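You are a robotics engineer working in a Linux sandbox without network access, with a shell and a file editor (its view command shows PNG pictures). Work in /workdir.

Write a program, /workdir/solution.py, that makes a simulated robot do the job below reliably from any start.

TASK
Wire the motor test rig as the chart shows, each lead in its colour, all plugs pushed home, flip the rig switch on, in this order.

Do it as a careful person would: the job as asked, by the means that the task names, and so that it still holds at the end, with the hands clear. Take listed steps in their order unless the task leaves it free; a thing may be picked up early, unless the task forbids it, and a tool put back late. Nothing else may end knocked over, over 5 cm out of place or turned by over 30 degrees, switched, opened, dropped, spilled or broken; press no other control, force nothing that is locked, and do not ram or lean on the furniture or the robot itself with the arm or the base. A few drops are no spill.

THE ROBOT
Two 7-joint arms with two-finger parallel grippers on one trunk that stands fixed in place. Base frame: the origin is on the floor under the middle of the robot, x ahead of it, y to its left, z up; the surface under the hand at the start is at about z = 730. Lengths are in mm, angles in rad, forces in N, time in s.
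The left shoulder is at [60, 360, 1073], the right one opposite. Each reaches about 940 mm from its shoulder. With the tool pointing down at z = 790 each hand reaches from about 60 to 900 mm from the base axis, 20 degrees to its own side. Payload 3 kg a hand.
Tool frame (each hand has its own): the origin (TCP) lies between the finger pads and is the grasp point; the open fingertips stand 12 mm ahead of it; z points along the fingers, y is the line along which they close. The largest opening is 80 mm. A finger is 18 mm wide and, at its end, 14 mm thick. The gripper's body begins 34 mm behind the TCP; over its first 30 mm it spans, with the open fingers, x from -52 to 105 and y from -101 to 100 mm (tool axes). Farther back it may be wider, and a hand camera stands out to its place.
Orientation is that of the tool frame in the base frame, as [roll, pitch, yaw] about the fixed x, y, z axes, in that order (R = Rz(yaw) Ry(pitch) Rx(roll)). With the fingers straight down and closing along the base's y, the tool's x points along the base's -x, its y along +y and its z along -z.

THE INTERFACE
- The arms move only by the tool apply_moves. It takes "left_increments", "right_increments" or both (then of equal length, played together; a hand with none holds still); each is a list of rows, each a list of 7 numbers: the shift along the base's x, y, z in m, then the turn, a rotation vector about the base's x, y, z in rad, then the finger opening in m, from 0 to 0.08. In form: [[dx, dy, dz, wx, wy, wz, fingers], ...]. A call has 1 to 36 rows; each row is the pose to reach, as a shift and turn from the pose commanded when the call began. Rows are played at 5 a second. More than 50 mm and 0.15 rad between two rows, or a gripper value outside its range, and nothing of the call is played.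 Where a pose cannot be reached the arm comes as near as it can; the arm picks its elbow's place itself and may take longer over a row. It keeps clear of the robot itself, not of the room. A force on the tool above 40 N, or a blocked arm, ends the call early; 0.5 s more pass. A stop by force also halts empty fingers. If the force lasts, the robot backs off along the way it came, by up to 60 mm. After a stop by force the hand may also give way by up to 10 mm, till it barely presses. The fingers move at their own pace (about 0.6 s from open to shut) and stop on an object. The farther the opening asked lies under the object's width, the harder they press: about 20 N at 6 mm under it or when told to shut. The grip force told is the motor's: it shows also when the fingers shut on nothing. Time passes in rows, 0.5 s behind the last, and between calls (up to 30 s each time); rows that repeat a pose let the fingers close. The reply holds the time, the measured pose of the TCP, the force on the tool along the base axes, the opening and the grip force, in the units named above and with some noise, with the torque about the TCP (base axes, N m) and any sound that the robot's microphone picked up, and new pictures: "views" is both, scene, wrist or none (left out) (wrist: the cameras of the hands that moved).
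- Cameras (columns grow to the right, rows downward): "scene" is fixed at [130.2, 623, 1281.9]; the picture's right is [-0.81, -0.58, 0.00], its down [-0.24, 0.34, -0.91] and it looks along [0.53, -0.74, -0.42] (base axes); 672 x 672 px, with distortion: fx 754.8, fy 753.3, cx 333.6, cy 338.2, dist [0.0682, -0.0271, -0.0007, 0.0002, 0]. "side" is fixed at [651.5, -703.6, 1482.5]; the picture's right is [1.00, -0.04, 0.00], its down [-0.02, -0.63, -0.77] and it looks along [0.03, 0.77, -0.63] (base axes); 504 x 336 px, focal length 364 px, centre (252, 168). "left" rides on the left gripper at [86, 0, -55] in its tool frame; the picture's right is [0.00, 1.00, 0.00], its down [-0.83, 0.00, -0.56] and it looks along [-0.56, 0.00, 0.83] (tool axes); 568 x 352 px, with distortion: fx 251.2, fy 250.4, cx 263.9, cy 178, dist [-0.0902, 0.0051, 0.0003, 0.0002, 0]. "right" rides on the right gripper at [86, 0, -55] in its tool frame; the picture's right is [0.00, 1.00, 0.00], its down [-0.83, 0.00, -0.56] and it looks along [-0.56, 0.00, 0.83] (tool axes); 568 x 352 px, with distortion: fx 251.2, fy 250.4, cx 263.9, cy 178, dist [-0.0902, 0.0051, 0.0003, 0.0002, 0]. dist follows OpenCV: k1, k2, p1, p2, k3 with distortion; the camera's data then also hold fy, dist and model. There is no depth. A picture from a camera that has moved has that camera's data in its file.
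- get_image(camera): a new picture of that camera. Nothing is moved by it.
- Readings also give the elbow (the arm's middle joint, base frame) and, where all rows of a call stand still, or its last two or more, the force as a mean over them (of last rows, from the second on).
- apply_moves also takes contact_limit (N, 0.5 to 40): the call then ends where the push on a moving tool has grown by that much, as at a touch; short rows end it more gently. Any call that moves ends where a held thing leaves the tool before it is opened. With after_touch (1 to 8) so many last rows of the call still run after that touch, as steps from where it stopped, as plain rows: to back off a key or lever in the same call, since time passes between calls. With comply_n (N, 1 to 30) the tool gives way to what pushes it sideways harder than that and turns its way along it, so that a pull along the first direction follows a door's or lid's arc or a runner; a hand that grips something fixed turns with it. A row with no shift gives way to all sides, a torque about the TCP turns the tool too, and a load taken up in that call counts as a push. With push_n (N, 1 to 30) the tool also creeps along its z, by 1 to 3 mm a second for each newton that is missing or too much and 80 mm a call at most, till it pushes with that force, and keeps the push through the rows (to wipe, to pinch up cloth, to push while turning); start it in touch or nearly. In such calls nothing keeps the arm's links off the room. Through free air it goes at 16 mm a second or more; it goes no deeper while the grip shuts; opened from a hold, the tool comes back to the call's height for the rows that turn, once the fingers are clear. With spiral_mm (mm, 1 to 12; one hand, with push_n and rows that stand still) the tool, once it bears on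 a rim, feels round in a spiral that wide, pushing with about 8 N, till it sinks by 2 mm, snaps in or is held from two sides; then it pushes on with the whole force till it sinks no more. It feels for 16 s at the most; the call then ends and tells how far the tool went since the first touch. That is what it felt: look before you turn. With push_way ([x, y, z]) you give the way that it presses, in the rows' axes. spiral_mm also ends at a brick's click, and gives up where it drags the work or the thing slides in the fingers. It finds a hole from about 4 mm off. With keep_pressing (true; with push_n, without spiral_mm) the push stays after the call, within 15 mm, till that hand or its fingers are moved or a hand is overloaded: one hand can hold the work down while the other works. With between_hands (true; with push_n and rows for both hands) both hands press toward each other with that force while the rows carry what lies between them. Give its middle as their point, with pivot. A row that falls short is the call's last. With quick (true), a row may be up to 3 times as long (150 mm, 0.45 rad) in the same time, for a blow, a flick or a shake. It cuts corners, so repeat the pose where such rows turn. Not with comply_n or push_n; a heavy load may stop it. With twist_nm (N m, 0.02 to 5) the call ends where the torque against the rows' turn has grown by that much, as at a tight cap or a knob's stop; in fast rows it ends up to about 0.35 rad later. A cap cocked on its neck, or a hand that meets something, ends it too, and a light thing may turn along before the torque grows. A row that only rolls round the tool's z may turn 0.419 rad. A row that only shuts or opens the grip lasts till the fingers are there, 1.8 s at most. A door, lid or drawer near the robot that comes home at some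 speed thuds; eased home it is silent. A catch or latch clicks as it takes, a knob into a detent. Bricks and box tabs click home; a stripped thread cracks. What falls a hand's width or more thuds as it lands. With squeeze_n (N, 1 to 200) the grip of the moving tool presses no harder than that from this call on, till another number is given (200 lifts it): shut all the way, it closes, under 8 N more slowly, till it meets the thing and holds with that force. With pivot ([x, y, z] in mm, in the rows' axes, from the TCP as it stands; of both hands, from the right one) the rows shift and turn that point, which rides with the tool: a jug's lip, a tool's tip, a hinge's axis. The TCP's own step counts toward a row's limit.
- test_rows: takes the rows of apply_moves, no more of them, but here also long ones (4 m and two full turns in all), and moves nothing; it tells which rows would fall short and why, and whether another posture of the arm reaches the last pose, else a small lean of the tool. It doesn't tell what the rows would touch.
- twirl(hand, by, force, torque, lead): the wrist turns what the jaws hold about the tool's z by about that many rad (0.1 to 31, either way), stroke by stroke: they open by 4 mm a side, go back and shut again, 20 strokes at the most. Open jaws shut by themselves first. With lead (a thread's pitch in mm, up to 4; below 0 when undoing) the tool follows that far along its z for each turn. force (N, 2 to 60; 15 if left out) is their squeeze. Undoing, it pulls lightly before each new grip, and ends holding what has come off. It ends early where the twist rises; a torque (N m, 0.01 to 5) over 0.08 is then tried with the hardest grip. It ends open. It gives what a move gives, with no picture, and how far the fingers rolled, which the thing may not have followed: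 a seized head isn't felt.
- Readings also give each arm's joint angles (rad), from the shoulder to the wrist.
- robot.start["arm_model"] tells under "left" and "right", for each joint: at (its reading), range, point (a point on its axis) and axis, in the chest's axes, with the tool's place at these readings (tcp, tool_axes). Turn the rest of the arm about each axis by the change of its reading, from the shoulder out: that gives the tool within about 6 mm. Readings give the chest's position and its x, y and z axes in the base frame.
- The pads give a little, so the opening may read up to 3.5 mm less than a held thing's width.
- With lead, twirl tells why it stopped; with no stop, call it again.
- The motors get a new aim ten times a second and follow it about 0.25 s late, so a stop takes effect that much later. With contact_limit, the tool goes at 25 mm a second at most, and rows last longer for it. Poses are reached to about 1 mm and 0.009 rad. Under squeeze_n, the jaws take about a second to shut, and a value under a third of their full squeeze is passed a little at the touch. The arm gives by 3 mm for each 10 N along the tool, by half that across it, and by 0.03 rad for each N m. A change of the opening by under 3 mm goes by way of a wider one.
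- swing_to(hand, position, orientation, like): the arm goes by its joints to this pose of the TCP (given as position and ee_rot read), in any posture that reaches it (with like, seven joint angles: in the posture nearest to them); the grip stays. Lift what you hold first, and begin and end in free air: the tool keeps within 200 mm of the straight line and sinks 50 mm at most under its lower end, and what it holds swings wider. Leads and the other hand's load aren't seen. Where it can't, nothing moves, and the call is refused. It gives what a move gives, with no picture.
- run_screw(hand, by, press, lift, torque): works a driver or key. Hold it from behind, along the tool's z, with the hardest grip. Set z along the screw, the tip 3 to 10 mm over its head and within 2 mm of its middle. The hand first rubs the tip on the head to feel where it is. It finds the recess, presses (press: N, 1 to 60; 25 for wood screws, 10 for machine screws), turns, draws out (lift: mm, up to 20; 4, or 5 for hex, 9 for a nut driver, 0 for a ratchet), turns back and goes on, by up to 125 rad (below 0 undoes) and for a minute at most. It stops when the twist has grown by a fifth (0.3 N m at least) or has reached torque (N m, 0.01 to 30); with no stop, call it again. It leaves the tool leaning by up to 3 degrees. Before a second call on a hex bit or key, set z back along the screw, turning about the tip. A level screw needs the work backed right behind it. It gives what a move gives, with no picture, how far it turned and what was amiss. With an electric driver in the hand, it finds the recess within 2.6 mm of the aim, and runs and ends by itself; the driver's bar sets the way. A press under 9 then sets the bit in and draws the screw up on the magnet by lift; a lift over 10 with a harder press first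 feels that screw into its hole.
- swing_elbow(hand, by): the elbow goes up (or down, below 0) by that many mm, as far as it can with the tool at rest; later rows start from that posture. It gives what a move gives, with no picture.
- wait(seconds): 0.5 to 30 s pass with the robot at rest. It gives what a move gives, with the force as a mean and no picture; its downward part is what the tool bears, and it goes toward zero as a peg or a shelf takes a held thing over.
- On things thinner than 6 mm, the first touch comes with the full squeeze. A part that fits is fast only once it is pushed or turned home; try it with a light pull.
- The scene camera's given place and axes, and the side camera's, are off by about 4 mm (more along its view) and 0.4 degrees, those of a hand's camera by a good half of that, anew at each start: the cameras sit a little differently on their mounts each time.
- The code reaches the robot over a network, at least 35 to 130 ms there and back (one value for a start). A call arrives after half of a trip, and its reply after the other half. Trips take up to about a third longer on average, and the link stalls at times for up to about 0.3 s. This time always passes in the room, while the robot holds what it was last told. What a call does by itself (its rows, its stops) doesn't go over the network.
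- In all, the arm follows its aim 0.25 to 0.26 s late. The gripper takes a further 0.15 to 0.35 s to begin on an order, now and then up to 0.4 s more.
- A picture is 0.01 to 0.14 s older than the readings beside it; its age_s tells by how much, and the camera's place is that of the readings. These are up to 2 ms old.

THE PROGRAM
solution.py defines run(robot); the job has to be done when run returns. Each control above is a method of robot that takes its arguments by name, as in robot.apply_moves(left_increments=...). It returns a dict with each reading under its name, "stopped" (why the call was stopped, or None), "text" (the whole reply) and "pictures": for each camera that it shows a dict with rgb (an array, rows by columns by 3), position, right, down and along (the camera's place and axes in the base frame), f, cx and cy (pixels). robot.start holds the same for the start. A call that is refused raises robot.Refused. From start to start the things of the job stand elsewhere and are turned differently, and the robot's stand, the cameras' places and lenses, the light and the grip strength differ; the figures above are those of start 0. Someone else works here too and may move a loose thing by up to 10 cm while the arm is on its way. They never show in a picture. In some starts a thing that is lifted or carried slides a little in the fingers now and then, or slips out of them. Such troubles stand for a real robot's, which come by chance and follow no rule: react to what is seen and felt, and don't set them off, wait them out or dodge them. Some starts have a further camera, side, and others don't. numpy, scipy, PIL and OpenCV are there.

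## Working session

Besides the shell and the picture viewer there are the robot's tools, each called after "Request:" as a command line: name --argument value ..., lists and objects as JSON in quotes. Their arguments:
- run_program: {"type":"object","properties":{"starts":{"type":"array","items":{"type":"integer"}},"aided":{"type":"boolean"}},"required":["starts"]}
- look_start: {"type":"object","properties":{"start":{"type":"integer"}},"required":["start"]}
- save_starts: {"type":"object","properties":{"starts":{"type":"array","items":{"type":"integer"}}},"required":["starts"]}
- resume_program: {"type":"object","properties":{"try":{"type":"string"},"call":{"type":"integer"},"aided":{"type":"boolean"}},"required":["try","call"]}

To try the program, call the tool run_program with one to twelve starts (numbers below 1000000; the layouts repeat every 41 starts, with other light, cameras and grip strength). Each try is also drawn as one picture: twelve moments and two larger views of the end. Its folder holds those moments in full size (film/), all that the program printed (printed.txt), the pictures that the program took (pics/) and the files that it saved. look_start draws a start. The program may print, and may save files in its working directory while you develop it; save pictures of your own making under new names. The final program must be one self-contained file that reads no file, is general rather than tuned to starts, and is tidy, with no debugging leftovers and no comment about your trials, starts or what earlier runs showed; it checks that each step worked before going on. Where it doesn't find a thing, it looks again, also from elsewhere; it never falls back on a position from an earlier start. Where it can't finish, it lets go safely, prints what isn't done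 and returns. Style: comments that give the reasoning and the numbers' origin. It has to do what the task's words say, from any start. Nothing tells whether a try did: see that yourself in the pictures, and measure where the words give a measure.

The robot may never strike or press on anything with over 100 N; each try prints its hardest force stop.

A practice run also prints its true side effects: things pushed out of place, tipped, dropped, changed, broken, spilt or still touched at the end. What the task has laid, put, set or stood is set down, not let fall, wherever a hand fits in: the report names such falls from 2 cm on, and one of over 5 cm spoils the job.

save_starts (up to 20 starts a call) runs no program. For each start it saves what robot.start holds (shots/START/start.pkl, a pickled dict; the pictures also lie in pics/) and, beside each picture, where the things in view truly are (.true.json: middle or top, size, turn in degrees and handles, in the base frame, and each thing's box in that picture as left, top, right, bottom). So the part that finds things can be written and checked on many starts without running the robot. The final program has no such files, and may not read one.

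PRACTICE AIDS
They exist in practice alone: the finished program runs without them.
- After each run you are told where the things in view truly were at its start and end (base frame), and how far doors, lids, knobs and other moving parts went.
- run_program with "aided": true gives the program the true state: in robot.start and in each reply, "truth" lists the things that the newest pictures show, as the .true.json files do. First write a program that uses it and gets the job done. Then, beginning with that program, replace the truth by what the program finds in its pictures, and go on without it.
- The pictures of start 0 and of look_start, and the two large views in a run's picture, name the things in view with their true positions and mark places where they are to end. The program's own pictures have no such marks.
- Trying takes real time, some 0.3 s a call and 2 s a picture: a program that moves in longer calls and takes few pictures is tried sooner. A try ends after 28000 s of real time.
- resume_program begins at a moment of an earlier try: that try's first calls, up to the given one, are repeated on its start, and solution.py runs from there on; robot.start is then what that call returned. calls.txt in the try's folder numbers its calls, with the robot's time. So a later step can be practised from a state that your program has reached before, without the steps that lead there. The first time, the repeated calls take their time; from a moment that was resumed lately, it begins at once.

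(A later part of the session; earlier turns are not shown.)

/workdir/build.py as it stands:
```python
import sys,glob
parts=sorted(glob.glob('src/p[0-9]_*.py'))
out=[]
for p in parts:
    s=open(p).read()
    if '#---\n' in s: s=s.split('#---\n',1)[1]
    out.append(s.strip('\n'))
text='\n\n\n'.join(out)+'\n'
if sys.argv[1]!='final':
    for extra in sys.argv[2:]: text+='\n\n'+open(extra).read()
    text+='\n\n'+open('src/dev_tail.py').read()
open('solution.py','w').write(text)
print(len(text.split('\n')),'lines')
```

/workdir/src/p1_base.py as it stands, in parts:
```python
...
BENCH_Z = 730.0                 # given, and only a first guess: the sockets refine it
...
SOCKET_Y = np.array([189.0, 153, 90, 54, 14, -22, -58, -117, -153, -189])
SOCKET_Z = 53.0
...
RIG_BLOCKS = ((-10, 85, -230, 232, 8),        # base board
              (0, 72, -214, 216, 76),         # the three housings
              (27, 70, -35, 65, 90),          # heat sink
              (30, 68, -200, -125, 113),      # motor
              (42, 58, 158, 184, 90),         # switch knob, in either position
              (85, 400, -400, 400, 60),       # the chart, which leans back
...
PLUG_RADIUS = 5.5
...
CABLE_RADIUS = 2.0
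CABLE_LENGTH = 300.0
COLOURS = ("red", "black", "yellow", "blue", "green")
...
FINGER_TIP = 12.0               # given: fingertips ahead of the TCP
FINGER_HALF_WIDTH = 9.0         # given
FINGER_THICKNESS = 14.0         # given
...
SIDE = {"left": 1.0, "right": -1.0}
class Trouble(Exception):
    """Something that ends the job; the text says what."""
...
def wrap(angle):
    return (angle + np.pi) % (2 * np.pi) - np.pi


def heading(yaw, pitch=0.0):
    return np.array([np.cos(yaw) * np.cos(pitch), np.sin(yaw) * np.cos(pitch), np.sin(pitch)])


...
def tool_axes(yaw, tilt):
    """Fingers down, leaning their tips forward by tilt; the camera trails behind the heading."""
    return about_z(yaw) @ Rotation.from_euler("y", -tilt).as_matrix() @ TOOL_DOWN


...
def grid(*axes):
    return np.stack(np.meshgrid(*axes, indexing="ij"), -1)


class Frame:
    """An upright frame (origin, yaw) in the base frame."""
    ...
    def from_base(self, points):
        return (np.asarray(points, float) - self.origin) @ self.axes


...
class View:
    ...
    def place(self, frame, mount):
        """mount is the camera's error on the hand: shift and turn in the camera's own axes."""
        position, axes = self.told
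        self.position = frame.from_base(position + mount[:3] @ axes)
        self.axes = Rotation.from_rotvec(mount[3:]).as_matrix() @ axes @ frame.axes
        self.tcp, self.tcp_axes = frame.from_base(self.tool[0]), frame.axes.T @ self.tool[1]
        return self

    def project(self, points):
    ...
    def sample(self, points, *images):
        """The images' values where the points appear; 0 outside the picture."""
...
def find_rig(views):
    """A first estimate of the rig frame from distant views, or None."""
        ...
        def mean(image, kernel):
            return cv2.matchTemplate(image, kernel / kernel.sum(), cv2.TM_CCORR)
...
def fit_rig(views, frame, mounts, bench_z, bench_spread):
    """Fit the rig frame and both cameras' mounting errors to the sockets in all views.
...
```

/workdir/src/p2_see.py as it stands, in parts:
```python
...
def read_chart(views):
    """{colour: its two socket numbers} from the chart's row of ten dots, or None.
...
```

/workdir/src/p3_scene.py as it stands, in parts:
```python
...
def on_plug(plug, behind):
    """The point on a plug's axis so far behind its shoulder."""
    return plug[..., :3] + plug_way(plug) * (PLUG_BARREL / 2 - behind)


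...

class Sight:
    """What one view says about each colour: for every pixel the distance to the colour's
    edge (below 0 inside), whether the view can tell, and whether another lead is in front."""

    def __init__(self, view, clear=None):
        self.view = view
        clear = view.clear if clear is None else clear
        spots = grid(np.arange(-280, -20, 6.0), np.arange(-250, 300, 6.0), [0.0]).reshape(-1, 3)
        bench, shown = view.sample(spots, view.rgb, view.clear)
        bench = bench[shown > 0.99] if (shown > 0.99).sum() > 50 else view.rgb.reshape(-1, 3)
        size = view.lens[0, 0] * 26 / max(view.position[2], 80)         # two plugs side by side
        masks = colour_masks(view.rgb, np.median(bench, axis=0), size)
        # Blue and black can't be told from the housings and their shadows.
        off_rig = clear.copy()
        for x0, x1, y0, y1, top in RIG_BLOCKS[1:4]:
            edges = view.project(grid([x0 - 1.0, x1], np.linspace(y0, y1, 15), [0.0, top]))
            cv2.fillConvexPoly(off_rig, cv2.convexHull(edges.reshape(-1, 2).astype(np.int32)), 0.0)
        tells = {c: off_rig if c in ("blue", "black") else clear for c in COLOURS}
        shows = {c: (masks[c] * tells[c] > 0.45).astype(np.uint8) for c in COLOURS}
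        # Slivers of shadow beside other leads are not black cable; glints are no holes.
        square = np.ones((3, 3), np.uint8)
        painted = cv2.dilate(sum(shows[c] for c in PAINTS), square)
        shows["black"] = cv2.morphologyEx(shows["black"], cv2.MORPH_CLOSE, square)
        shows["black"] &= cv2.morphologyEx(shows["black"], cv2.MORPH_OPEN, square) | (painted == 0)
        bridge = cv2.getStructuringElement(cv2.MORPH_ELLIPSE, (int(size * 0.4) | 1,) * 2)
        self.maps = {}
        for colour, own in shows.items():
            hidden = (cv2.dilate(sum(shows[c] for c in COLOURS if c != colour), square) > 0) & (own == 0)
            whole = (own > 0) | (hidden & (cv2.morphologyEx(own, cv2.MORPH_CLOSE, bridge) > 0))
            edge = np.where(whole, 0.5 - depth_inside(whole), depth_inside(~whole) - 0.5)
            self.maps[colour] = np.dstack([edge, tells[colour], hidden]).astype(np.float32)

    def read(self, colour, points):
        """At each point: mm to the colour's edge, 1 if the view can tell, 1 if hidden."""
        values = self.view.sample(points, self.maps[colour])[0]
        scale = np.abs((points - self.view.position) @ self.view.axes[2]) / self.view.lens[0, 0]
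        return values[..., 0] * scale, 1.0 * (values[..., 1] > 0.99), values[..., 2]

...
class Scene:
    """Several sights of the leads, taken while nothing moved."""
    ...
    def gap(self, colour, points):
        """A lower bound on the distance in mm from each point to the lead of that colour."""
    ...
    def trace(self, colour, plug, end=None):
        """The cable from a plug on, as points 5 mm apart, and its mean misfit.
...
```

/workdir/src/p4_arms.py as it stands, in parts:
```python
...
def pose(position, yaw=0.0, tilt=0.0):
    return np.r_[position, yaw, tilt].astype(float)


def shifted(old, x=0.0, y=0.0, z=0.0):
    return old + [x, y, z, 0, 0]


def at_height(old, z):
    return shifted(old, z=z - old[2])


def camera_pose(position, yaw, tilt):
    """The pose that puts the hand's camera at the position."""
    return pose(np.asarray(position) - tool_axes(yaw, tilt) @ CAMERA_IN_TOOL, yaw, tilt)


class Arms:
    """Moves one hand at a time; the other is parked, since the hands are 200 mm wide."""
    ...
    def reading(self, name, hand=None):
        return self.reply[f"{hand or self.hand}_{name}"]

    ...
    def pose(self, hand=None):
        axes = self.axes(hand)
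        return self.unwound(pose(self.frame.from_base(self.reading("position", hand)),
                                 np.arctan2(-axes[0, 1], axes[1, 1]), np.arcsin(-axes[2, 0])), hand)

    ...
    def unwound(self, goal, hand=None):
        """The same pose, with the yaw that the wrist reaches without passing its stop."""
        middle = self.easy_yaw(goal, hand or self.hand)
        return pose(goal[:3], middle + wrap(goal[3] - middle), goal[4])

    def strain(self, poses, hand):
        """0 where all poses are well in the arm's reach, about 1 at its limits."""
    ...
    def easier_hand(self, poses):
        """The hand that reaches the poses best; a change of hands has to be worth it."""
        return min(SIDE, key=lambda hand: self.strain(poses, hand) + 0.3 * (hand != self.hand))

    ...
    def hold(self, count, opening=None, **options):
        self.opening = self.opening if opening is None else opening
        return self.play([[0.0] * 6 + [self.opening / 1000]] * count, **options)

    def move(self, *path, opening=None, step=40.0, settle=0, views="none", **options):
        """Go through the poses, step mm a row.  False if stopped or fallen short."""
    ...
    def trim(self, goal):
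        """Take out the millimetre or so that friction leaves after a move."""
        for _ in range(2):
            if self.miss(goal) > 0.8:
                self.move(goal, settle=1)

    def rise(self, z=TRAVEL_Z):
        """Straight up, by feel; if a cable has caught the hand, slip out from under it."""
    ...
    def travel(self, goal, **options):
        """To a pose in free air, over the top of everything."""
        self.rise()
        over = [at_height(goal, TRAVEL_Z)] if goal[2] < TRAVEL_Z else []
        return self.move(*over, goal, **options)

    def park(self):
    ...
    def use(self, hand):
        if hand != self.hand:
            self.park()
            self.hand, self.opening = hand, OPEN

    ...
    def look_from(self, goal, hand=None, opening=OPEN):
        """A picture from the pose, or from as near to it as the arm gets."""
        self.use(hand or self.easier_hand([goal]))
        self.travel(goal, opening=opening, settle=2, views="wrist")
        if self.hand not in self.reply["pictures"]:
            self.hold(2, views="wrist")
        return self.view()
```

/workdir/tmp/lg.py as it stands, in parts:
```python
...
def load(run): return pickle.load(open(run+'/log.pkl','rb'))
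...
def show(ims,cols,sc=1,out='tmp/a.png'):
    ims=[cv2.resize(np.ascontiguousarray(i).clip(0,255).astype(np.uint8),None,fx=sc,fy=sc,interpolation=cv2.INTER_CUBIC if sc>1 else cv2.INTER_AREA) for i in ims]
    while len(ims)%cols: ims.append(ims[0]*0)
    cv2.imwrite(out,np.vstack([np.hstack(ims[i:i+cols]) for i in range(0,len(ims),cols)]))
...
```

View /workdir/tmp/a.png

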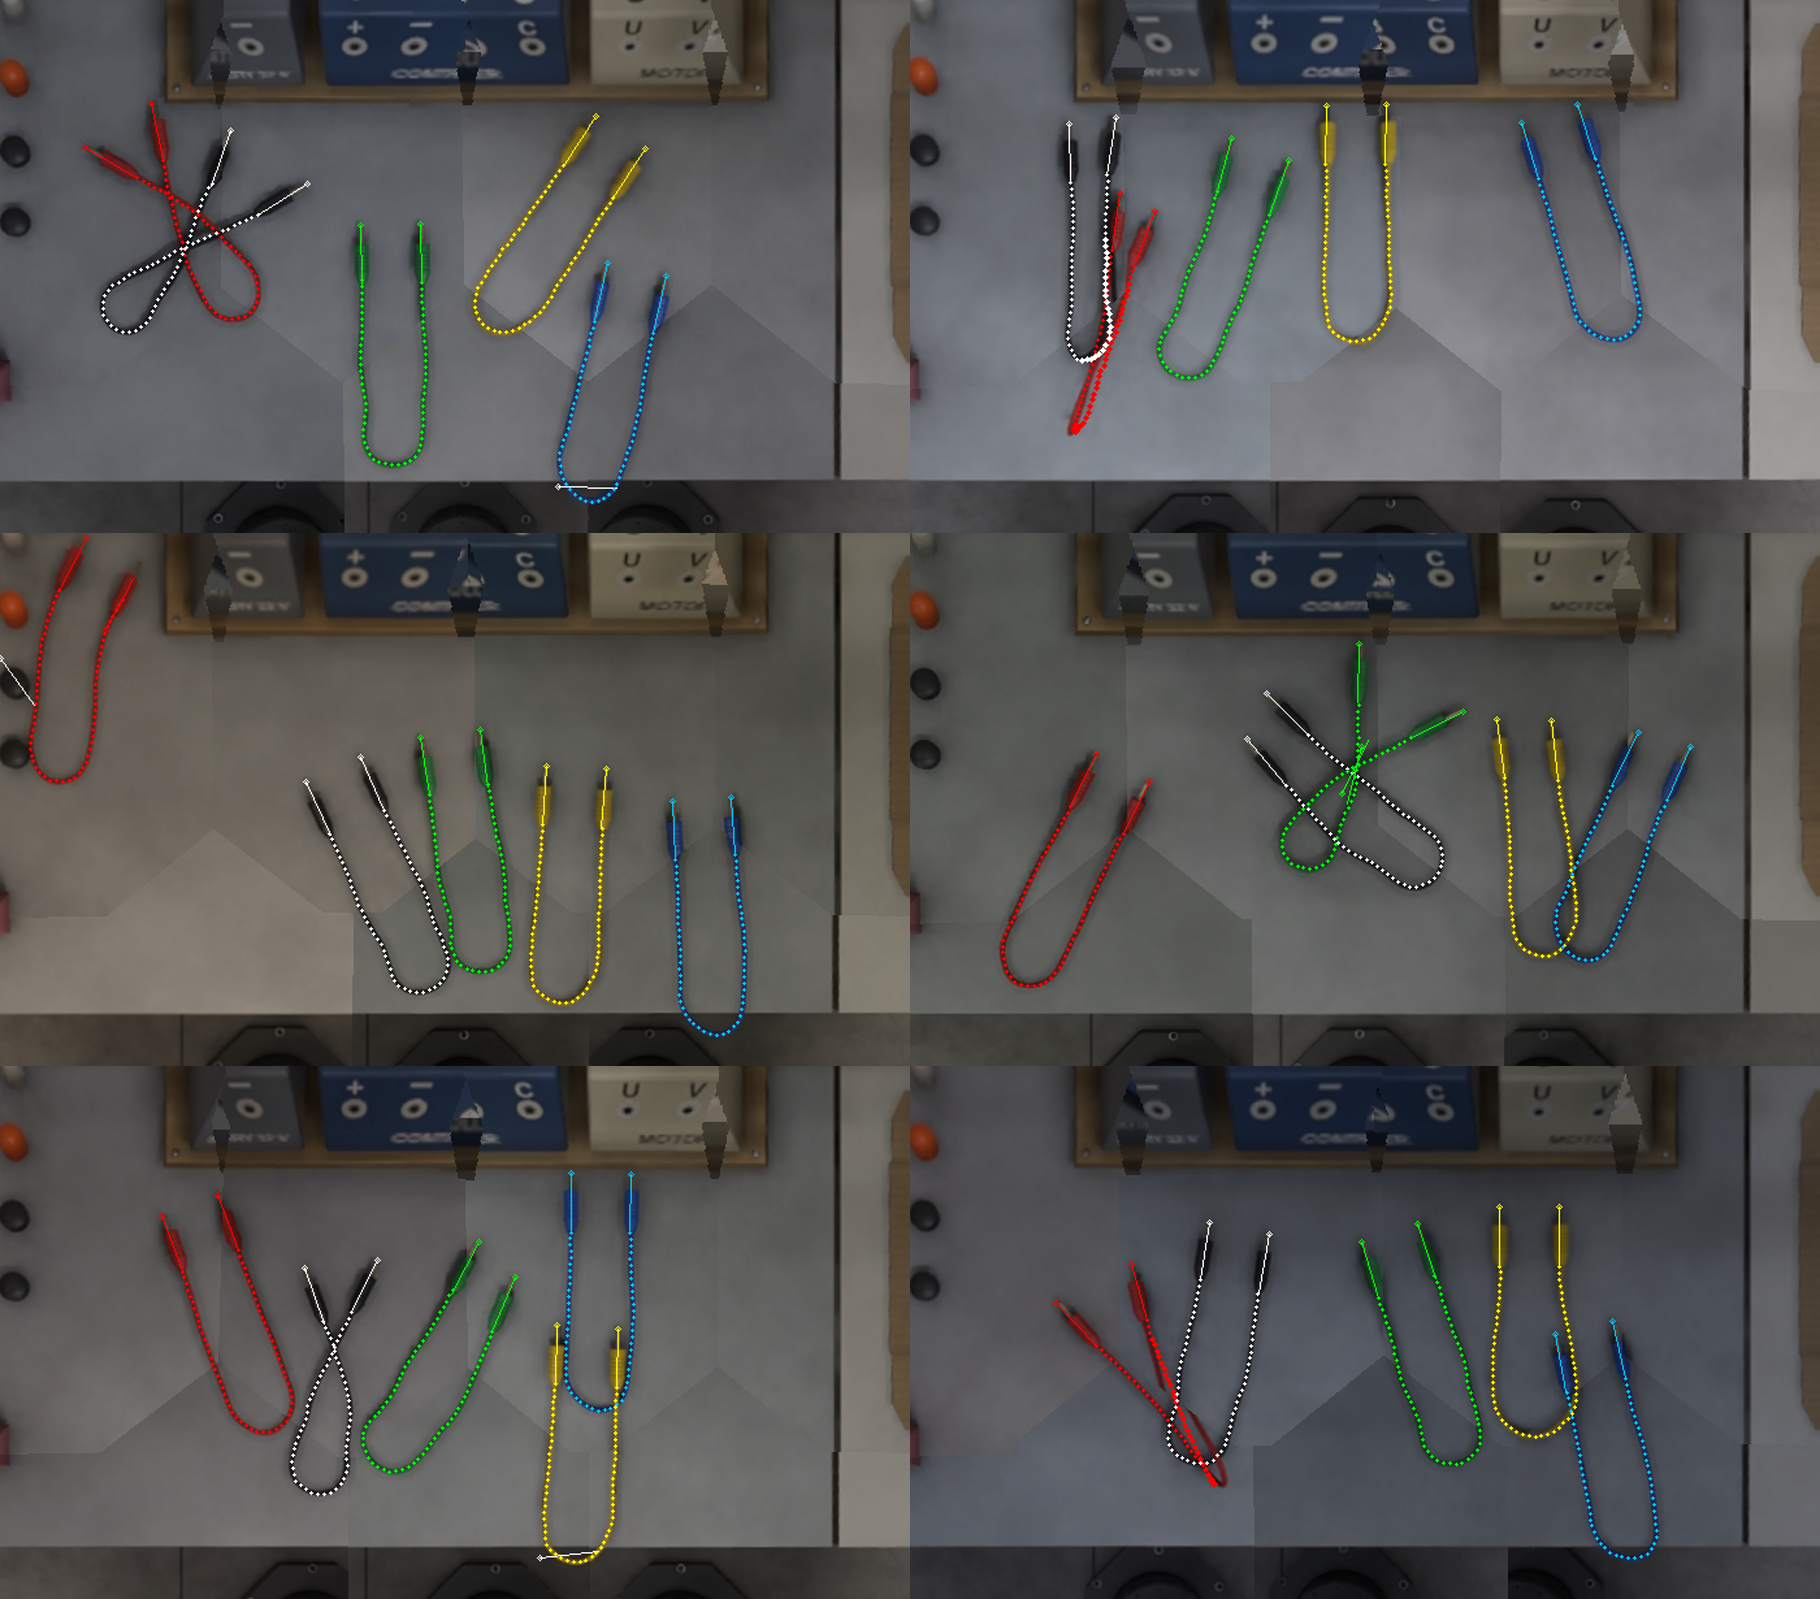

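```bash
cd /workdir; python - <<'EOF'
s=open('src/p1_base.py').read()
s=s.replace("CABLE_LENGTH = 300.0","CABLE_LENGTH = 305.0\nLEAD_SPAN = 160.0               # from the bend of a lead lying in a U to its barrels' middles")
open('src/p1_base.py','w').write(s)
s=open('src/p3_scene.py').read()
s=s.replace("def __init__(self, view, clear=None):","def __init__(self, view, bench_edge):").replace("        clear = view.clear if clear is None else clear\n","        clear = view.clear\n")
s=s.replace('''        tells = {c: off_rig if c in ("blue", "black") else clear for c in COLOURS}
''','''        # Nor can black be told from the floor.
        floor = view.project(grid([bench_edge + 3, bench_edge - 300], np.arange(-700, 700, 20.0), [0.0]))
        on_bench = cv2.fillPoly(off_rig.copy(), [np.r_[floor[0, :, 0], floor[1, ::-1, 0]].astype(np.int32)], 0.0)
        tells = dict.fromkeys(COLOURS, clear) | {"blue": off_rig, "black": on_bench}
''')
s=s.replace('''class Sight:''','''def find_bench_edge(views):
    """X of the bench's front edge: where the brightness steps, all along the rig."""
    xs = np.arange(-420, -200, 1.0)
    spots = grid(xs, np.arange(-250, 250, 5.0), [0.0])[:, :, 0]
    steps = np.zeros(len(xs) - 4)
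    for view in views:
        light, clear = view.sample(spots, np.log(view.grey + 10), view.clear)
        steps += ((light[4:] - light[:-4]) * (np.minimum(clear[4:], clear[:-4]) > 0.99)).sum(1)
    return xs[np.abs(steps).argmax() + 2]


class Sight:''')
open('src/p3_scene.py','w').write(s)
EOF
cat > src/p5_plan.py <<'EOF'
from p4_arms import *
#---
# --------------------------------------------------------------------------------------
# Where a hand fits
# --------------------------------------------------------------------------------------
PLUG_TILT = 0.17        # the least that keeps the hand's front off the motor is 0.12
GRIP_BEHIND = 13.0      # pads' middle behind the shoulder: 4 mm stay free for going home
TIP_ROOM = 0.7          # under the fingertips, when they take something off the bench


def underside(opening):
    """Points on the hand's lower faces, in tool axes: (fingertips, the rest)."""
    def patch(xs, ys, z):
        return grid(np.linspace(*xs), np.linspace(*ys), [z]).reshape(-1, 3)

    def pair(points):
        return np.r_[points, points * [1, -1, 1]]
    inner = opening / 2
    tips = pair(patch((-FINGER_HALF_WIDTH, FINGER_HALF_WIDTH, 5), (inner, inner + FINGER_THICKNESS, 4),
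                      FINGER_TIP))
    return tips, np.r_[pair(patch((-9, 9, 3), (inner + 20, inner + 27, 2), -22.0)),       # knuckles
                       patch((-21, 21, 5), (-101, 101, 21), -34.0),                       # body
                       patch((-52, -30, 3), (-30, 30, 7), -42.0),                         # box
                       patch((73, 105, 4), (-17, 17, 4), -47.0),                          # camera
                       patch((-46, 46, 5), (-46, 46, 5), -100.0)]                         # wrist


def placed(points, goal):
    return goal[:3] + points @ tool_axes(*goal[3:]).T


def hits_rig(goal, opening, seated, margin=5.0):
    """Whether the hand, coming down to the pose, would touch the rig or a plug in it."""
    x, y, z = placed(np.vstack(underside(opening)), goal).T
    blocks = RIG_BLOCKS + tuple((-45, 0, SOCKET_Y[k] - 6, SOCKET_Y[k] + 6, SOCKET_Z + 6) for k in seated)
    return any(((x > x0 - margin) & (x < x1 + margin) & (y > y0 - margin) & (y < y1 + margin)
                & (z < top + margin)).any() for x0, x1, y0, y1, top in blocks)


def crowding(scene, colour, goal, opening):
    """How much leads are in the way of a grasp: 0 none, from 1 on the fingers would meet one."""
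    tips, rest = (placed(points, goal) for points in underside(opening))
    between = placed(grid([-9, -3, 3, 9], np.linspace(-0.4, 0.4, 5) * opening, [FINGER_TIP]).reshape(-1, 3), goal)

    def above(points, heights):
        return (points[:, None] + np.outer(heights, [0, 0, 1])).reshape(-1, 3)
    way_down = np.r_[1.5, 5, 9, np.arange(14, 80, 6)]
    fingers, jaws = above(tips, way_down), above(between, way_down)
    body = above(rest[rest[:, 2] < 80], [0, 8, 16, 24])
    nearest, pressed = np.inf, 0
    for other in COLOURS:
        gaps = np.split(scene.gap(other, np.r_[fingers, jaws, body]), np.cumsum([len(fingers), len(jaws)]))
        nearest = min(nearest, gaps[0].min(), gaps[1].min() if other != colour else np.inf)
        pressed += (gaps[2] < 1).sum()
    return np.interp(nearest, [-2, 0.3, 1.5, 4, 9], [2, 1, 0.5, 0.15, 0]) + 0.6 * np.tanh(pressed / 10)


def tcp_height(tilt):
    """The TCP's height when the lowest corner of the fingertips just clears the bench."""
    return TIP_ROOM + FINGER_TIP * np.cos(tilt) + FINGER_HALF_WIDTH * np.sin(abs(tilt))


def plug_grasp(plug, yaw):
    """The pose and opening for taking a plug; shutting the jaws turns it to the hand's yaw."""
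    askew = abs(wrap(yaw - plug[3]))
    opening = 2 * (PLUG_RADIUS / np.cos(askew) + FINGER_HALF_WIDTH * np.tan(askew) + 4)
    middle = on_plug(plug, GRIP_BEHIND)
    z = tcp_height(PLUG_TILT) + max(middle[2] - PLUG_RADIUS - 4, 0)
    back = (z - middle[2]) * np.tan(PLUG_TILT) * heading(yaw)
    return pose([*(middle - back)[:2], z], yaw, PLUG_TILT), opening


def cable_grasps(curve, index):
    """Poses and openings for pinching the cable at a point of its curve, from either side."""
    piece = curve[max(index - 2, 0):index + 3]
    # The jaws shut across the upright plane that the piece lies in.
    way = np.linalg.svd(piece[:, :2] - piece[:, :2].mean(0))[2][0]
    middle = (piece.mean(0) + curve[index]) / 2
    z = tcp_height(0) + max(middle[2] - 8, 0)
    yaw = np.arctan2(way[1], way[0])
    return [(pose([*middle[:2], z], wrap(yaw + turn)), 14.0) for turn in (0, np.pi)]
EOF
git mv 2>/dev/null; rm -f src/p5_job.py; cat > src/p6_job.py <<'EOF'
from p5_plan import *
#---
class Job:
    def __init__(self, robot):
        self.arms = Arms(robot)
        self.seated = {}

    def locate(self):
        """Find the rig, and learn how each camera sits on its hand."""
        arms = self.arms
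        for hand in SIDE:
            arms.hand = hand
            arms.park()
        views, frame = [], None
        for x, y, z in ((330, 60, 290), (330, -60, 290), (300, -260, 330), (300, 260, 330),
                        (420, 0, 330), (220, 0, 360)):
            views.append(arms.look_from(camera_pose((x, y, z), 0, 0.1)).place(Frame(), np.zeros(6)))
            frame = find_rig(views) if len(views) > 1 else None
            if frame:
                break
        else:
            raise Trouble("the rig's sockets aren't to be seen")
        arms.frame = frame
        self.socket_views = []
        for hand in sorted(SIDE, key=lambda h: h != arms.hand):
            for yaw, tilt, distance in ((-0.6, 0.15, 170), (0, 0.25, 200), (0.6, 0.15, 170), (0, -0.1, 160)):
                line = tool_axes(yaw, tilt) @ [-0.44, 0, 0.9]
                spots = [camera_pose([0, y, SOCKET_Z] - distance * line, yaw, tilt)
                         for y in np.array([60, 100, 140, 180, 20, -20, -60, -100]) * SIDE[hand]]
                goal = min(spots, key=lambda spot: max(arms.strain([spot], hand), 0.5))
                self.socket_views.append(arms.look_from(goal, hand))
        arms.frame, arms.mounts, agree = fit_rig(self.socket_views, arms.frame, arms.mounts, BENCH_Z, 0.5)
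        print("rig", arms.frame.origin.round(1), round(arms.frame.yaw, 4), agree)

    def chart(self):
        for x, y, z, tilt in ((-170, 0, 200, 0.45), (-150, 70, 210, 0.5), (-150, -70, 210, 0.5),
                              (-220, 0, 230, 0.55)):
            poses = [camera_pose((x, y, z), yaw, tilt) for yaw in (-0.25, 0.25)]
            hand = self.arms.easier_hand(poses)
            wiring = read_chart([self.arms.look_from(goal, hand) for goal in poses])
            if wiring:
                return wiring
        raise Trouble("the chart can't be read")

    def survey_views(self):
        spots = [(-120 - 120 * (n % 2), y) for n, y in enumerate(np.linspace(285, -285, 7))]
        if self.arms.hand == "right":
            spots.reverse()
        return [self.arms.look_from(camera_pose((x, y, 235), 0, -0.35)) for x, y in spots]

    def scene(self, views):
        return Scene(Sight(view.place(self.arms.frame, self.arms.mounts[view.hand]), self.edge) for view in views)

    def survey(self):
        return self.scene(self.survey_views())

    def look_round(self, x, y):
        poses = [camera_pose((x + dx, y + dy, 225), 0, -0.35) for dx, dy in ((10, 75), (-70, 0), (10, -75))]
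        hand = self.arms.easier_hand(poses)
        return self.scene([self.arms.look_from(goal, hand) for goal in poses])

    def feel_bench(self, scene):
        arms = self.arms
        spots = grid(np.arange(self.edge + 30, -100, 10.0), np.arange(-200, 200, 10.0), [2.0]).reshape(-1, 3)
        room = np.min([scene.gap(colour, spots) for colour in COLOURS], axis=0)
        goal = pose(spots[room.argmax()] + [0, 0, FINGER_TIP + 4])
        arms.use(arms.easier_hand([goal]))
        arms.travel(at_height(goal, 80), opening=0)
        arms.move(goal, contact_limit=4)
        arms.move(shifted(goal, z=-14), step=1, contact_limit=3)
        z = arms.reading("position")[2] - FINGER_TIP
        print("bench", z, arms.reply["stopped"], arms.reading("force"), room.max())
        arms.rise()
        arms.frame, arms.mounts, agree = fit_rig(self.socket_views, arms.frame, arms.mounts, z, 0.1)

    def close_on(self, goal, opening):
        """Come down on something and shut the jaws; returns how wide they stay."""
        arms = self.arms
        near = shifted(goal, z=12)
        ok = arms.move(near, opening=opening, contact_limit=5)
        if ok:
            arms.trim(near)
            ok = arms.move(goal, step=3, contact_limit=4, settle=1)
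        if ok and arms.pose()[2] > goal[2] + 0.5:
            arms.move(goal, step=1, contact_limit=4, settle=1)
        e = arms.pose() - arms.unwound(goal)
        arms.hold(3, opening=0, views="wrist")
        print("  grip", ok, e.round(2), arms.reading("grip_width"), arms.reading("force"))
        return arms.reading("grip_width")

    def stage(self, scene, colour, lane, x):
        arms = self.arms
        plugs = scene.plugs(colour)
        curve, misfit = scene.trace(colour, plugs[0], plugs[1])
        mid = len(curve) // 2
        options = []
        for index in range(mid - 6, mid + 7):
            for goal, opening in cable_grasps(curve, index):
                if not hits_rig(goal, opening, self.seated):
                    cost = crowding(scene, colour, goal, opening) + 0.05 * abs(index - mid)
                    for hand in SIDE:
                        for yaw in (np.pi / 2, -np.pi / 2):
                            end = pose([x - LEAD_SPAN, lane, 16], yaw)
                            top = pose([x + 45, lane, 205], yaw)
                            options.append((cost + arms.strain([goal, top, end], hand) + 0.1 * (hand != arms.hand)
                                            + 0.1 * abs(arms.unwound(goal, hand)[3] - arms.unwound(end, hand)[3]), hand, goal, opening, top, end))
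        cost, hand, goal, opening, top, end = min(options, key=lambda o: o[0])
        print(arms.reply["t"], "stage", colour, hand, round(cost, 2), goal.round(1), end.round(1))
        arms.use(hand)
        arms.travel(at_height(goal, 100), opening=opening)
        self.close_on(goal, opening)
        arms.move(at_height(goal, 100), step=12)
        self.robot_shot()
        arms.move(at_height(goal, top[2]), step=15)
        self.robot_shot()
        arms.move(top, step=25, settle=2)
        self.robot_shot()
        arc = [pose([top[0] + (end[0] - top[0]) * np.sin(a), lane, end[2] + (top[2] - end[2]) * (np.cos(a) * 0.5 + 0.5 * (1 - a / (np.pi / 2)))], end[3])
               for a in np.linspace(0, np.pi / 2, 7)[1:]]
        arms.move(*arc[:3], step=15)
        self.robot_shot()
        arms.move(*arc[3:5], step=12)
        ok = arms.move(arc[-1], contact_limit=8)
        print("  laid", ok, arms.reading("grip_width"))
        self.robot_shot()
        arms.hold(3, opening=16)
        arms.rise()

    def robot_shot(self):
        self.arms.robot.get_image(camera="scene")


def run(robot):
    job = Job(robot)
    job.locate()
    views = job.survey_views()
    job.edge = find_bench_edge(views)
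    print("edge", job.edge)
    job.feel_bench(job.scene(views))
    scene = job.scene(views)
    order = sorted(COLOURS, key=lambda c: -np.mean([p[1] for p in scene.plugs(c)[:2]]))
    lanes = dict(zip(order, (240, 120, 0, -120, -240)))
    for n in (0, 4, 1, 3, 2):
        colour = order[n]
        if n:
            centre = np.mean(scene.plugs(colour)[:2], axis=0)
            local = job.look_round(centre[0] - 80, centre[1])
        job.stage(local if n else scene, colour, lanes[colour], -175)
    job.survey()
    job.arms.park()
EOF
python build.py dev; python -c "import solution"
```

```text
987 lines
```

Request:
run_program --starts '[38,2]' --aided true

```text
start 38: the program ran to its end; ended at 194 s after 97 calls; force stops 0; side effects: none; picture: runs/008_start38/film.png
truly, at the start (base frame, mm): red test lead middle [475.0, 41.0, 746.0]; red test plug middle [542.0, 113.0, 736.0], turned 9.0 degrees; red test plug middle [566.0, 65.0, 736.0], turned -164.0 degrees; black test lead middle [499.0, 10.0, 734.0]; black test plug middle [598.0, 15.0, 736.0], turned 81.0 degrees; black test plug middle [589.0, -30.0, 736.0], turned 82.0 degrees; green test lead middle [499.0, -163.0, 733.0]; green test plug middle [584.0, -112.0, 736.0], turned 107.0 degrees; green test plug middle [598.0, -156.0, 736.0], turned 107.0 degrees; yellow test lead middle [514.0, -238.0, 734.0]; yellow test plug middle [608.0, -212.0, 736.0], turned 91.0 degrees; yellow test plug middle [609.0, -258.0, 736.0], turned 91.0 degrees; blue test lead middle [423.0, -302.0, 733.0]; blue test plug middle [511.0, -259.0, 736.0], turned 103.0 degrees; blue test plug middle [522.0, -304.0, 736.0], turned 103.0 degrees; rig switch middle [720.0, 57.0, 813.0],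 slid to 0.0 (shut 0.0, open 10.0)
truly, at the end (base frame, mm): red test lead middle [434.0, -120.0, 736.0]; red test plug middle [434.0, -19.0, 736.0], turned 8.0 degrees; red test plug middle [423.0, -31.0, 736.0], turned 1.0 degrees; black test lead middle [498.0, 2.0, 733.0]; black test plug middle [598.0, 15.0, 736.0], turned 83.0 degrees; black test plug middle [589.0, -30.0, 736.0], turned 85.0 degrees; green test lead middle [499.0, -163.0, 733.0]; green test plug middle [584.0, -112.0, 736.0], turned 107.0 degrees; green test plug middle [598.0, -156.0, 736.0], turned 107.0 degrees; yellow test lead middle [499.0, -234.0, 733.0]; yellow test plug middle [601.0, -215.0, 736.0], turned 90.0 degrees; yellow test plug middle [585.0, -266.0, 736.0], turned 88.0 degrees; blue test lead middle [392.0, -354.0, 732.0]; blue test plug middle [468.0, -298.0, 736.0], turned 102.0 degrees; blue test plug middle [501.0, -371.0, 736.0], turned 93.0 degrees; rig switch middle [720.0, 57.0, 813.0], slid to 0.0 (shut 0.0, open 10.0)
truly, parts that move: rig switch slides from 0 (shut) to 10 (open) mm: 0 at the start, 0 to 0 on the way, 0 at the end
rig [ 669.3 -119.3  730.3] 0.0005 {'left': 29, 'right': 32}
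edge -300.0
bench 730.3 stopped in row 9 (left hand): the force on the tool changed by as much as was asked; the commanded pose now lies on the row's line, as far along as the tool got [0.4, -0.6, 0.5] 83.01947905154456
68.3 stage red right 0.87 [-249.1  127.2   37.5    0.6    0. ] [-335.   240.    16.     1.6    0. ]
  grip True [-0.3   0.11 -0.52  0.    0.  ] 2.8 [-0.4, 0.2, 0.6]
  laid True 2.8
120.1 stage blue right 1.73 [-305.  -182.    12.7    1.1    0. ] [-335.  -240.    16.     1.6    0. ]
  grip True [ 0.61  0.12 -0.21 -0.   -0.  ] 2.8 [0.5, -1.1, 1.0]
  laid True 2.5
159.0 stage black right 1.6 [-213.2   48.6   36.3    1.3    0. ] [-335.   120.    16.     1.6    0. ]
  grip False [-5.9590e+01 -1.6554e+02  9.4220e+01 -6.0000e-02 -2.0000e-02] 0.1 [-0.3, 1.0, -0.4]
  laid True 0.1
Traceback (most recent call last):
  File "solution.py", line 982, in run
    _run(Proxy())
    ~~~~^^^^^^^^^
  File "solution.py", line 956, in run
    job.stage(local if n else scene, colour, lanes[colour], -175)
    ~~~~~~~~~^^^^^^^^^^^^^^^^^^^^^^^^^^^^^^^^^^^^^^^^^^^^^^^^^^^^
  File "solution.py", line 935, in stage
    arms.rise()
    ~~~~~~~~~^^
  File "solution.py", line 695, in rise
    raise Trouble(f"the {self.hand} hand is caught and can't rise")
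<run_path>.Trouble: the right hand is caught and can't rise

start 2: the program ran to its end; ended at 318 s after 149 calls; force stops 0; side effects: none; picture: runs/008_start2/film.png
truly, at the start (base frame, mm): red test lead middle [400.0, 193.0, 734.0]; red test plug middle [494.0, 224.0, 736.0], turned 98.0 degrees; red test plug middle [497.0, 183.0, 736.0], turned 94.0 degrees; black test lead middle [342.0, 116.0, 733.0]; black test plug middle [437.0, 141.0, 736.0], turned 93.0 degrees; black test plug middle [438.0, 93.0, 736.0], turned 90.0 degrees; green test lead middle [428.0, 146.0, 733.0]; green test plug middle [525.0, 126.0, 736.0], turned 66.0 degrees; green test plug middle [505.0, 85.0, 736.0], turned 65.0 degrees; yellow test lead middle [355.0, -54.0, 733.0]; yellow test plug middle [452.0, -39.0, 736.0], turned 86.0 degrees; yellow test plug middle [448.0, -85.0, 736.0], turned 86.0 degrees; blue test lead middle [395.0, -170.0, 733.0]; blue test plug middle [483.0, -129.0, 736.0], turned 102.0 degrees; blue test plug middle [493.0, -174.0, 736.0], turned 102.0 degrees; rig switch middle [620.0, 207.0, 813.0], slid to 0.0 (shut 0.0, open 10.0)
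truly, at the end (base frame, mm): red test lead middle [294.0, 270.0, 732.0]; red test plug middle [396.0, 297.0, 736.0], turned 86.0 degrees; red test plug middle [381.0, 227.0, 736.0], turned 90.0 degrees; black test lead middle [294.0, 150.0, 732.0]; black test plug middle [388.0, 198.0, 736.0], turned 97.0 degrees; black test plug middle [389.0, 98.0, 736.0], turned 78.0 degrees; green test lead middle [294.0, 27.0, 732.0]; green test plug middle [403.0, 50.0, 736.0], turned 88.0 degrees; green test plug middle [372.0, -28.0, 736.0], turned 83.0 degrees; yellow test lead middle [290.0, -92.0, 732.0]; yellow test plug middle [387.0, -54.0, 736.0], turned 89.0 degrees; yellow test plug middle [382.0, -133.0, 736.0], turned 90.0 degrees; blue test lead middle [293.0, -207.0, 732.0]; blue test plug middle [371.0, -159.0, 736.0], turned 97.0 degrees; blue test plug middle [400.0, -220.0, 736.0], turned 95.0 degrees; rig switch middle [620.0, 207.0, 813.0], slid to 0.0 (shut 0.0, open 10.0)
truly, parts that move: rig switch slides from 0 (shut) to 10 (open) mm: 0 at the start, 0 to 0 on the way, 0 at the end
rig [569.4  31.2 730.2] 0.0037 {'left': 33, 'right': 34}
edge -300.0
bench 730.4 stopped in row 10 (left hand): the force on the tool changed by as much as was asked; the commanded pose now lies on the row's line, as far along as the tool got [-1.6, -0.2, -0.2] 80.06364914917944
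69.8 stage red right 0.99 [-232.7  147.1   12.7    2.1    0. ] [-335.   240.    16.     1.6    0. ]
  grip True [-0.67  0.06  0.92  0.   -0.  ] 2.9 [-0.5, 1.1, -0.1]
  laid True 2.9
122.5 stage blue left 0.46 [-234.  -198.6   12.7   -2.     0. ] [-335.  -240.    16.    -1.6    0. ]
  grip True [ 0.29 -1.06  0.22  0.    0.  ] 3.2 [0.3, 0.0, 0.6]
  laid True 3.2
166.8 stage black right 0.46 [-293.6   84.    12.7    1.6    0. ] [-335.   120.    16.     1.6    0. ]
  grip True [ 0.2  -0.15  0.32 -0.   -0.  ] 3.1 [0.2, 0.1, 0.5]
  laid True 3.0
213.1 stage yellow left 0.49 [-277.4  -79.1   12.7   -1.6    0. ] [-335.  -120.    16.    -1.6    0. ]
  grip True [ 0.2  -0.91 -0.28  0.01 -0.  ] 2.4 [-0.4, 0.4, -0.2]
  laid True 2.4
258.0 stage green right 0.95 [-204.7  126.    12.7    1.8    0. ] [-335.     0.    16.     1.6    0. ]
  grip True [ 0.61  0.06 -0.08 -0.    0.  ] 2.8 [0.8, -0.2, 0.9]
  laid True 2.5
```

```bash
cd /workdir; cat > tmp/calls.py <<'EOF'
import sys; sys.path.insert(0,'tmp')
from lg import *
L=load(sys.argv[1]); lo,hi=(map(float,sys.argv[2].split(',')) if len(sys.argv)>2 else (0,1e9))
for i,r in enumerate(L):
    if 't' not in r or not lo<=r['t']<=hi: continue
    h=r['hand']; f=Frame(*r['frame']); A=Rotation.from_euler('xyz',r[h+'_ee_rot']).as_matrix()
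    st='<'.join([s for s in r['stack'] if s not in('play','run','call','<listcomp>','<module>')][:3])
    rows=r['kw'].get(h+'_increments',[])
    print(i+1,r['t'],h[0],st,len(rows),f.from_base(r[h+'_position']),'%.2f %.2f'%(np.arctan2(-A[0,1],A[1,1]),np.arcsin(-A[2,0])),'g',r[h+'_grip_width'],'F',np.array(r[h+'_force']),
          (np.round(r[h+'_joint angles'],1) if len(sys.argv)>3 else ''),(r['stopped'] or '')[:70],r.get('heard',''),[l[:150] for l in r['text'].split('\n') if 'short' in l][:1] or '')
EOF
python tmp/calls.py runs/008_start38 66,170 j | cut -c1-330; python - <<'EOF'
import sys; sys.path.insert(0,'tmp')
from lg import *
import pickle
m=pickle.load(open('shots/0/start.pkl','rb'))['arm_model']
for h in m:
    print(h); 
    print(m[h] if not isinstance(m[h],dict) else {k:v for k,v in m[h].items()})
    break
ims=[r['pictures']['scene']['rgb'][250:,:,::-1] for r in load('runs/008_start2') if r['call']=='get_image'][:5]+[r['pictures']['scene']['rgb'][250:,:,::-1] for r in load('runs/008_start2') if r['call']=='get_image'][-5:]
ims+=[r['pictures']['scene']['rgb'][250:,:,::-1] for r in load('runs/008_start38') if r['call']=='get_image'][:10]
show(ims,5,0.58)
EOF
```

```text
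25 67.2 l move<rise<feel_bench 2 [-271.1   40.6   90.5] -0.00 0.00 g 0.4 F [ 0.4  0.4 -0.5] [ 0.5  0.5  0.4  2.2 -0.4  0.5  1.2]   
26 68.3 l move<rise<feel_bench 2 [-273.5   39.8  139.7] -0.00 0.00 g 0.4 F [ 0.3 -0.1  0.6] [ 0.5  0.4  0.5  2.2 -0.3  0.6  1.1]   
27 81.3 l move<park<use 19 [-266.6  637.4  299.1] -0.00 0.00 g 80.0 F [-0.4 -0.4  0.5] [-0.1 -0.5 -0.3  2.7 -0.2  1.  -0.3]   
28 85.0 r move<travel<stage 16 [-249.7  127.1   99.6] 0.63 -0.00 g 14.1 F [-0.7  0.4 -0.2] [ 0.4  0.4  0.4  2.3 -0.3  0.5  0.4]   
29 87.6 r move<close_on<stage 2 [-248.4  127.3   51. ] 0.63 0.00 g 14.1 F [0.5 0.4 0.8] [ 0.4  0.5  0.3  2.3 -0.4  0.4  0.4]   
30 88.6 r move<trim<close_on 2 [-249.6  127.    49. ] 0.63 0.00 g 14.1 F [ 0.  -0.6  0.1] [ 0.4  0.5  0.3  2.3 -0.4  0.4  0.5]   
31 90.1 r move<close_on<stage 5 [-249.4  127.3   37. ] 0.63 0.00 g 14.1 F [0.1 0.2 0.8] [ 0.4  0.5  0.3  2.3 -0.4  0.4  0.5]   
32 91.7 r hold<close_on<stage 3 [-249.3  127.3   37.1] 0.63 0.00 g 2.8 F [-0.4  0.2  0.6] [ 0.4  0.5  0.3  2.3 -0.4  0.4  0.5]   
33 93.5 r move<stage<_run_code 6 [-248.2  127.7  101. ] 0.63 0.00 g 2.8 F [-0.3  0.  -1. ] [ 0.4  0.4  0.4  2.3 -0.3  0.5  0.4]   
35 95.5 r move<stage<_run_code 7 [-249.3  126.4  203.3] 0.63 0.00 g 2.8 F [ 0.9 -0.4 -0.5] [ 0.3  0.1  0.5  2.3 -0.1  0.7  0.2]   
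37 98.2 r move<stage<_run_code 10 [-129.7  239.9  206.1] 1.56 -0.00 g 2.8 F [ 0.5 -0.1  0.2] [ 0.3  0.6  0.5  1.7 -0.4  1.  -0.6]   
39 101.2 r move<stage<_run_code 12 [-274.4  241.4  129.1] 1.58 0.00 g 2.8 F [ 0.1 -0.2 -0.5] [ 0.4  0.5  0.6  2.1 -0.4  0.7 -0.3]   
41 103.5 r move<stage<_run_code 8 [-328.6  239.2   56.4] 1.57 -0.00 g 2.8 F [-0.8  0.4 -0.8] [ 0.5  0.6  0.5  2.1 -0.6  0.5 -0.1]   
42 105.7 r move<stage<_run_code 2 [-334.3  241.    15. ] 1.57 -0.00 g 2.8 F [ 0.2 -0.8  0.2] [ 0.6  0.7  0.4  2.1 -0.6  0.5 -0.1]   
44 107.4 r hold<stage<_run_code 3 [-334.3  240.9   15. ] 1.57 -0.00 g 15.6 F [ 0.4 -0.4 -0.7] [ 0.6  0.7  0.4  2.1 -0.6  0.5 -0.1]   
45 110.9 r move<rise<stage 2 [-334.6  240.4   90.6] 1.57 -0.00 g 15.6 F [-0.3  0.5  0.2] [ 0.5  0.5  0.5  2.2 -0.5  0.6 -0.2]   
46 111.9 r move<rise<stage 2 [-336.   241.8  139. ] 1.57 -0.00 g 15.6 F [ 0.2 -0.5  0. ] [ 0.4  0.4  0.6  2.2 -0.4  0.6 -0.2]   
47 116.8 r move<travel<look_from 17 [-163.9  -89.8  146.2] 0.01 -0.35 g 79.8 F [-0.1 -0.5  0.2] [0.  0.3 0.3 2.3 0.  1.  0.3]   
48 118.5 r move<travel<look_from 5 [-245.3 -163.2  143.1] -0.00 -0.35 g 79.8 F [ 0.5 -1.   0.3] [-0.   0.   0.2  2.6  0.1  0.9  0.1]   
49 120.1 r move<travel<look_from 5 [-162.7 -239.1  145.1] 0.00 -0.35 g 79.8 F [-0.5 -0.7 -0.6] [-0.1  0.2  0.1  2.3 -0.   1.   0. ]   
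50 124.8 r move<travel<stage 14 [-306.6 -181.8   98.5] 1.13 -0.00 g 13.3 F [ 0.1 -0.7  0.8] [ 0.1 -0.1  0.1  3.   0.   0.2 -1. ]   
51 128.3 r move<close_on<stage 2 [-303.9 -181.7   24. ] 1.12 0.00 g 13.3 F [-0.9 -0.7  0. ] [ 0.2  0.3 -0.   2.9 -0.2 -0.1 -0.8]   
52 129.3 r move<trim<close_on 2 [-304.7 -182.5   24.9] 1.12 -0.00 g 13.3 F [-0.2  0.  -0.2] [ 0.2  0.3 -0.1  2.9 -0.2 -0.1 -0.8]   
53 131.1 r move<close_on<stage 6 [-304.8 -182.2   13.5] 1.12 -0.00 g 13.3 F [ 0.3  0.  -0.2] [ 0.2  0.4 -0.1  2.9 -0.2 -0.1 -0.8]   
54 132.0 r move<close_on<stage 2 [-304.4 -181.9   12.5] 1.12 -0.00 g 13.3 F [-0.3  0.6  0.3] [ 0.2  0.4 -0.1  2.9 -0.2 -0.1 -0.8]   
55 133.4 r hold<close_on<stage 3 [-304.8 -181.5   12.4] 1.12 -0.00 g 2.8 F [ 0.5 -1.1  1. ] [ 0.2  0.4 -0.1  2.9 -0.2 -0.1 -0.8]   
56 135.6 r move<stage<_run_code 8 [-305.6 -182.2  100.5] 1.12 -0.00 g 2.8 F [ 0.3 -0.2  0.1] [ 0.  -0.1  0.2  3.   0.1  0.2 -1. ]   
58 137.6 r move<stage<_run_code 7 [-304.6 -182.4  204.5] 1.13 0.00 g 2.4 F [ 0.1  0.6 -0.7] [ 0.  -0.5  0.2  3.   0.2  0.7 -1.1]   
60 140.3 r move<stage<_run_code 10 [-129.9 -240.   206.2] 1.57 -0.01 g 2.3 F [-0.2 -0.3  0.3] [-0.1  0.   0.1  2.5 -0.   0.7 -1.6]   
62 143.3 r move<stage<_run_code 12 [-275.2 -239.9  128.5] 1.57 0.00 g 2.3 F [0.2 0.  0.4] [-0.1 -0.1  0.1  2.9  0.   0.4 -1.6]   
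64 145.7 r move<stage<_run_code 8 [-328.6 -240.    57.4] 1.58 -0.00 g 2.5 F [ 0.7 -0.5  0. ] [-0.3  0.1  0.1  3.  -0.7  0.  -1.1]   
65 147.9 r move<stage<_run_code 2 [-334.5 -238.7   16.2] 1.57 0.01 g 2.5 F [-0.1 -0.4  0.1] [ 0.3  0.4 -0.5  2.9 -1.1 -0.2 -0.7]   
67 149.6 r hold<stage<_run_code 3 [-334.4 -238.7   16.2] 1.57 0.01 g 16.6 F [ 0.  -0.6  0. ] [ 0.3  0.4 -0.5  2.9 -1.1 -0.2 -0.7]   
68 153.7 r move<rise<stage 2 [-336.1 -239.5   89.8] 1.57 0.00 g 16.6 F [ 0.6 -0.1  0.7] [ 0.9  0.4 -1.2  2.7 -2.2 -0.5  0.5]   
69 154.6 r move<rise<stage 2 [-334.6 -239.9  139.2] 1.57 0.00 g 16.6 F [-0.7  0.2  0.6] [ 1.2  0.4 -1.4  2.6 -2.4 -0.6  0.8]   
70 157.4 r move<travel<look_from 17 [-291.4 -162.2  141. ] 1.29 -0.05 g 79.7 F [-0.3  0.9 -0.4] [ 1.   0.3 -0.8  2.4 -2.9 -0.6  1.8]   ['right hand out of reach, approached as far as the arm can: row 3 (row 3: joint 5, 6 at its end (1 is at the shoulder); short by 11.0 mm and 0.035 rad)']
71 158.2 r move<travel<look_from 15 [-288.3 -154.   139.7] 1.24 -0.05 g 79.7 F [ 0.5 -0.2 -0.6] [ 1.   0.3 -0.8  2.4 -2.8 -0.6  1.9]   ['right hand out of reach, approached as far as the arm can: row 1 (row 1: joint 5, 6 at its end (1 is at the shoulder); short by 13.0 mm and 0.07 rad)']
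72 159.0 r move<travel<look_from 14 [-284.8 -151.2  140.1] 1.23 -0.04 g 79.7 F [ 0.  -0.1  0.5] [ 1.   0.3 -0.8  2.4 -2.8 -0.6  1.9]   ['right hand out of reach, approached as far as the arm can: row 1 (row 1: joint 5, 6 at its end (1 is at the shoulder); short by 20.0 mm and 0.087 rad)']
73 161.9 r move<travel<stage 8 [-280.7 -139.9  141. ] 1.23 -0.04 g 14.0 F [-0.2 -0.2  0.3] [ 0.9  0.3 -0.7  2.3 -2.9 -0.6  1.9]   ['right hand out of reach, approached as far as the arm can: row 1 (row 1: joint 5, 6 at its end (1 is at the shoulder); short by 23.0 mm and 0.035 rad)']
74 163.6 r move<close_on<stage 6 [-272.8 -117.   130.5] 1.23 -0.02 g 14.0 F [ 1.1  0.5 -0.5] [ 0.9  0.4 -0.6  2.3 -2.8 -0.6  2. ]   ['right hand out of reach, approached as far as the arm can: row 1 (row 1: joint 5, 6 at its end (1 is at the shoulder); short by 10.0 mm and 0.017 rad)']
75 164.9 r hold<close_on<stage 3 [-272.8 -117.   130.5] 1.23 -0.02 g 0.1 F [-0.3  1.  -0.4] [ 0.9  0.4 -0.6  2.3 -2.8 -0.6  2. ]   
76 165.7 r move<stage<_run_code 15 [-270.8 -111.8  128.1] 1.23 -0.02 g 0.1 F [-0.3  0.8  0.1] [ 0.8  0.4 -0.5  2.3 -2.9 -0.6  2. ]   ['right hand out of reach, approached as far as the arm can: row 1 (row 1: joint 5, 6 at its end (1 is at the shoulder); short by 6.0 mm and 0.017 rad)']
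78 166.6 r move<stage<_run_code 13 [-269.8 -106.1  128.9] 1.24 -0.01 g 0.1 F [ 0.   0.  -0.6] [ 0.8  0.4 -0.5  2.3 -2.9 -0.6  2. ]   ['right hand out of reach, approached as far as the arm can: row 1 (row 1: joint 5, 6 at its end (1 is at the shoulder); short by 8.0 mm and 0.017 rad)']
80 167.4 r move<stage<_run_code 14 [-268.5 -102.9  128.9] 1.24 -0.00 g 0.1 F [-0.1 -0.9 -0.7] [ 0.8  0.4 -0.5  2.3 -2.8 -0.6  2. ]   ['right hand out of reach, approached as far as the arm can: row 1 (row 1: joint 5, 6 at its end (1 is at the shoulder); short by 19.0 mm and 0.035 rad)']
82 168.3 r move<stage<_run_code 25 [-267.4  -96.7  129.1] 1.26 -0.00 g 0.1 F [-0.2  0.2 -0.5] [ 0.8  0.4 -0.5  2.3 -2.8 -0.6  2. ]   ['right hand out of reach, approached as far as the arm can: row 1 (row 1: joint 5, 6 at its end (1 is at the shoulder); short by 9.0 mm and 0.017 rad)']
left
{'at': [0.08378, -0.2803, 0.08727, 2.1389, 0.02513, 1.28212, 0.16109], 'range': [[-2.86234, 2.86234], [-1.72788, 1.72788], [-2.86234, 2.86234], [0.10472, 3.03687], [-2.86234, 2.86234], [-0.57596, 3.12414], [-3.64774, 2.07694]], 'point': [[60.0, 360.0, 0.0], [60.0, 360.0, 0.0], [-27.1, 367.3, 303.7], [51.0, 353.5, 326.4], [437.2, 288.8, 296.1], [437.2, 288.8, 296.1], [524.1, 274.8, 189.1]], 'axis': [[0.0, 0.0, -1.0], [0.0837, 0.9965, 0.0], [0.2756, -0.0232, -0.961], [0.167, 0.9857, 0.0241], [-0.9463, 0.1533, 0.2847], [0.1599, 0.9871, 0.0], [0.0001, 0.0, 1.0]], 'slides': [False, False, False, False, False, False, False], 'tcp': [524.1, 274.8, 89.1], 'tool_axes': [[-1.0, -0.0004, 0.0001], [-0.0004, 1.0, 0.0], [-0.0001, 0.0, -1.0]]}
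```

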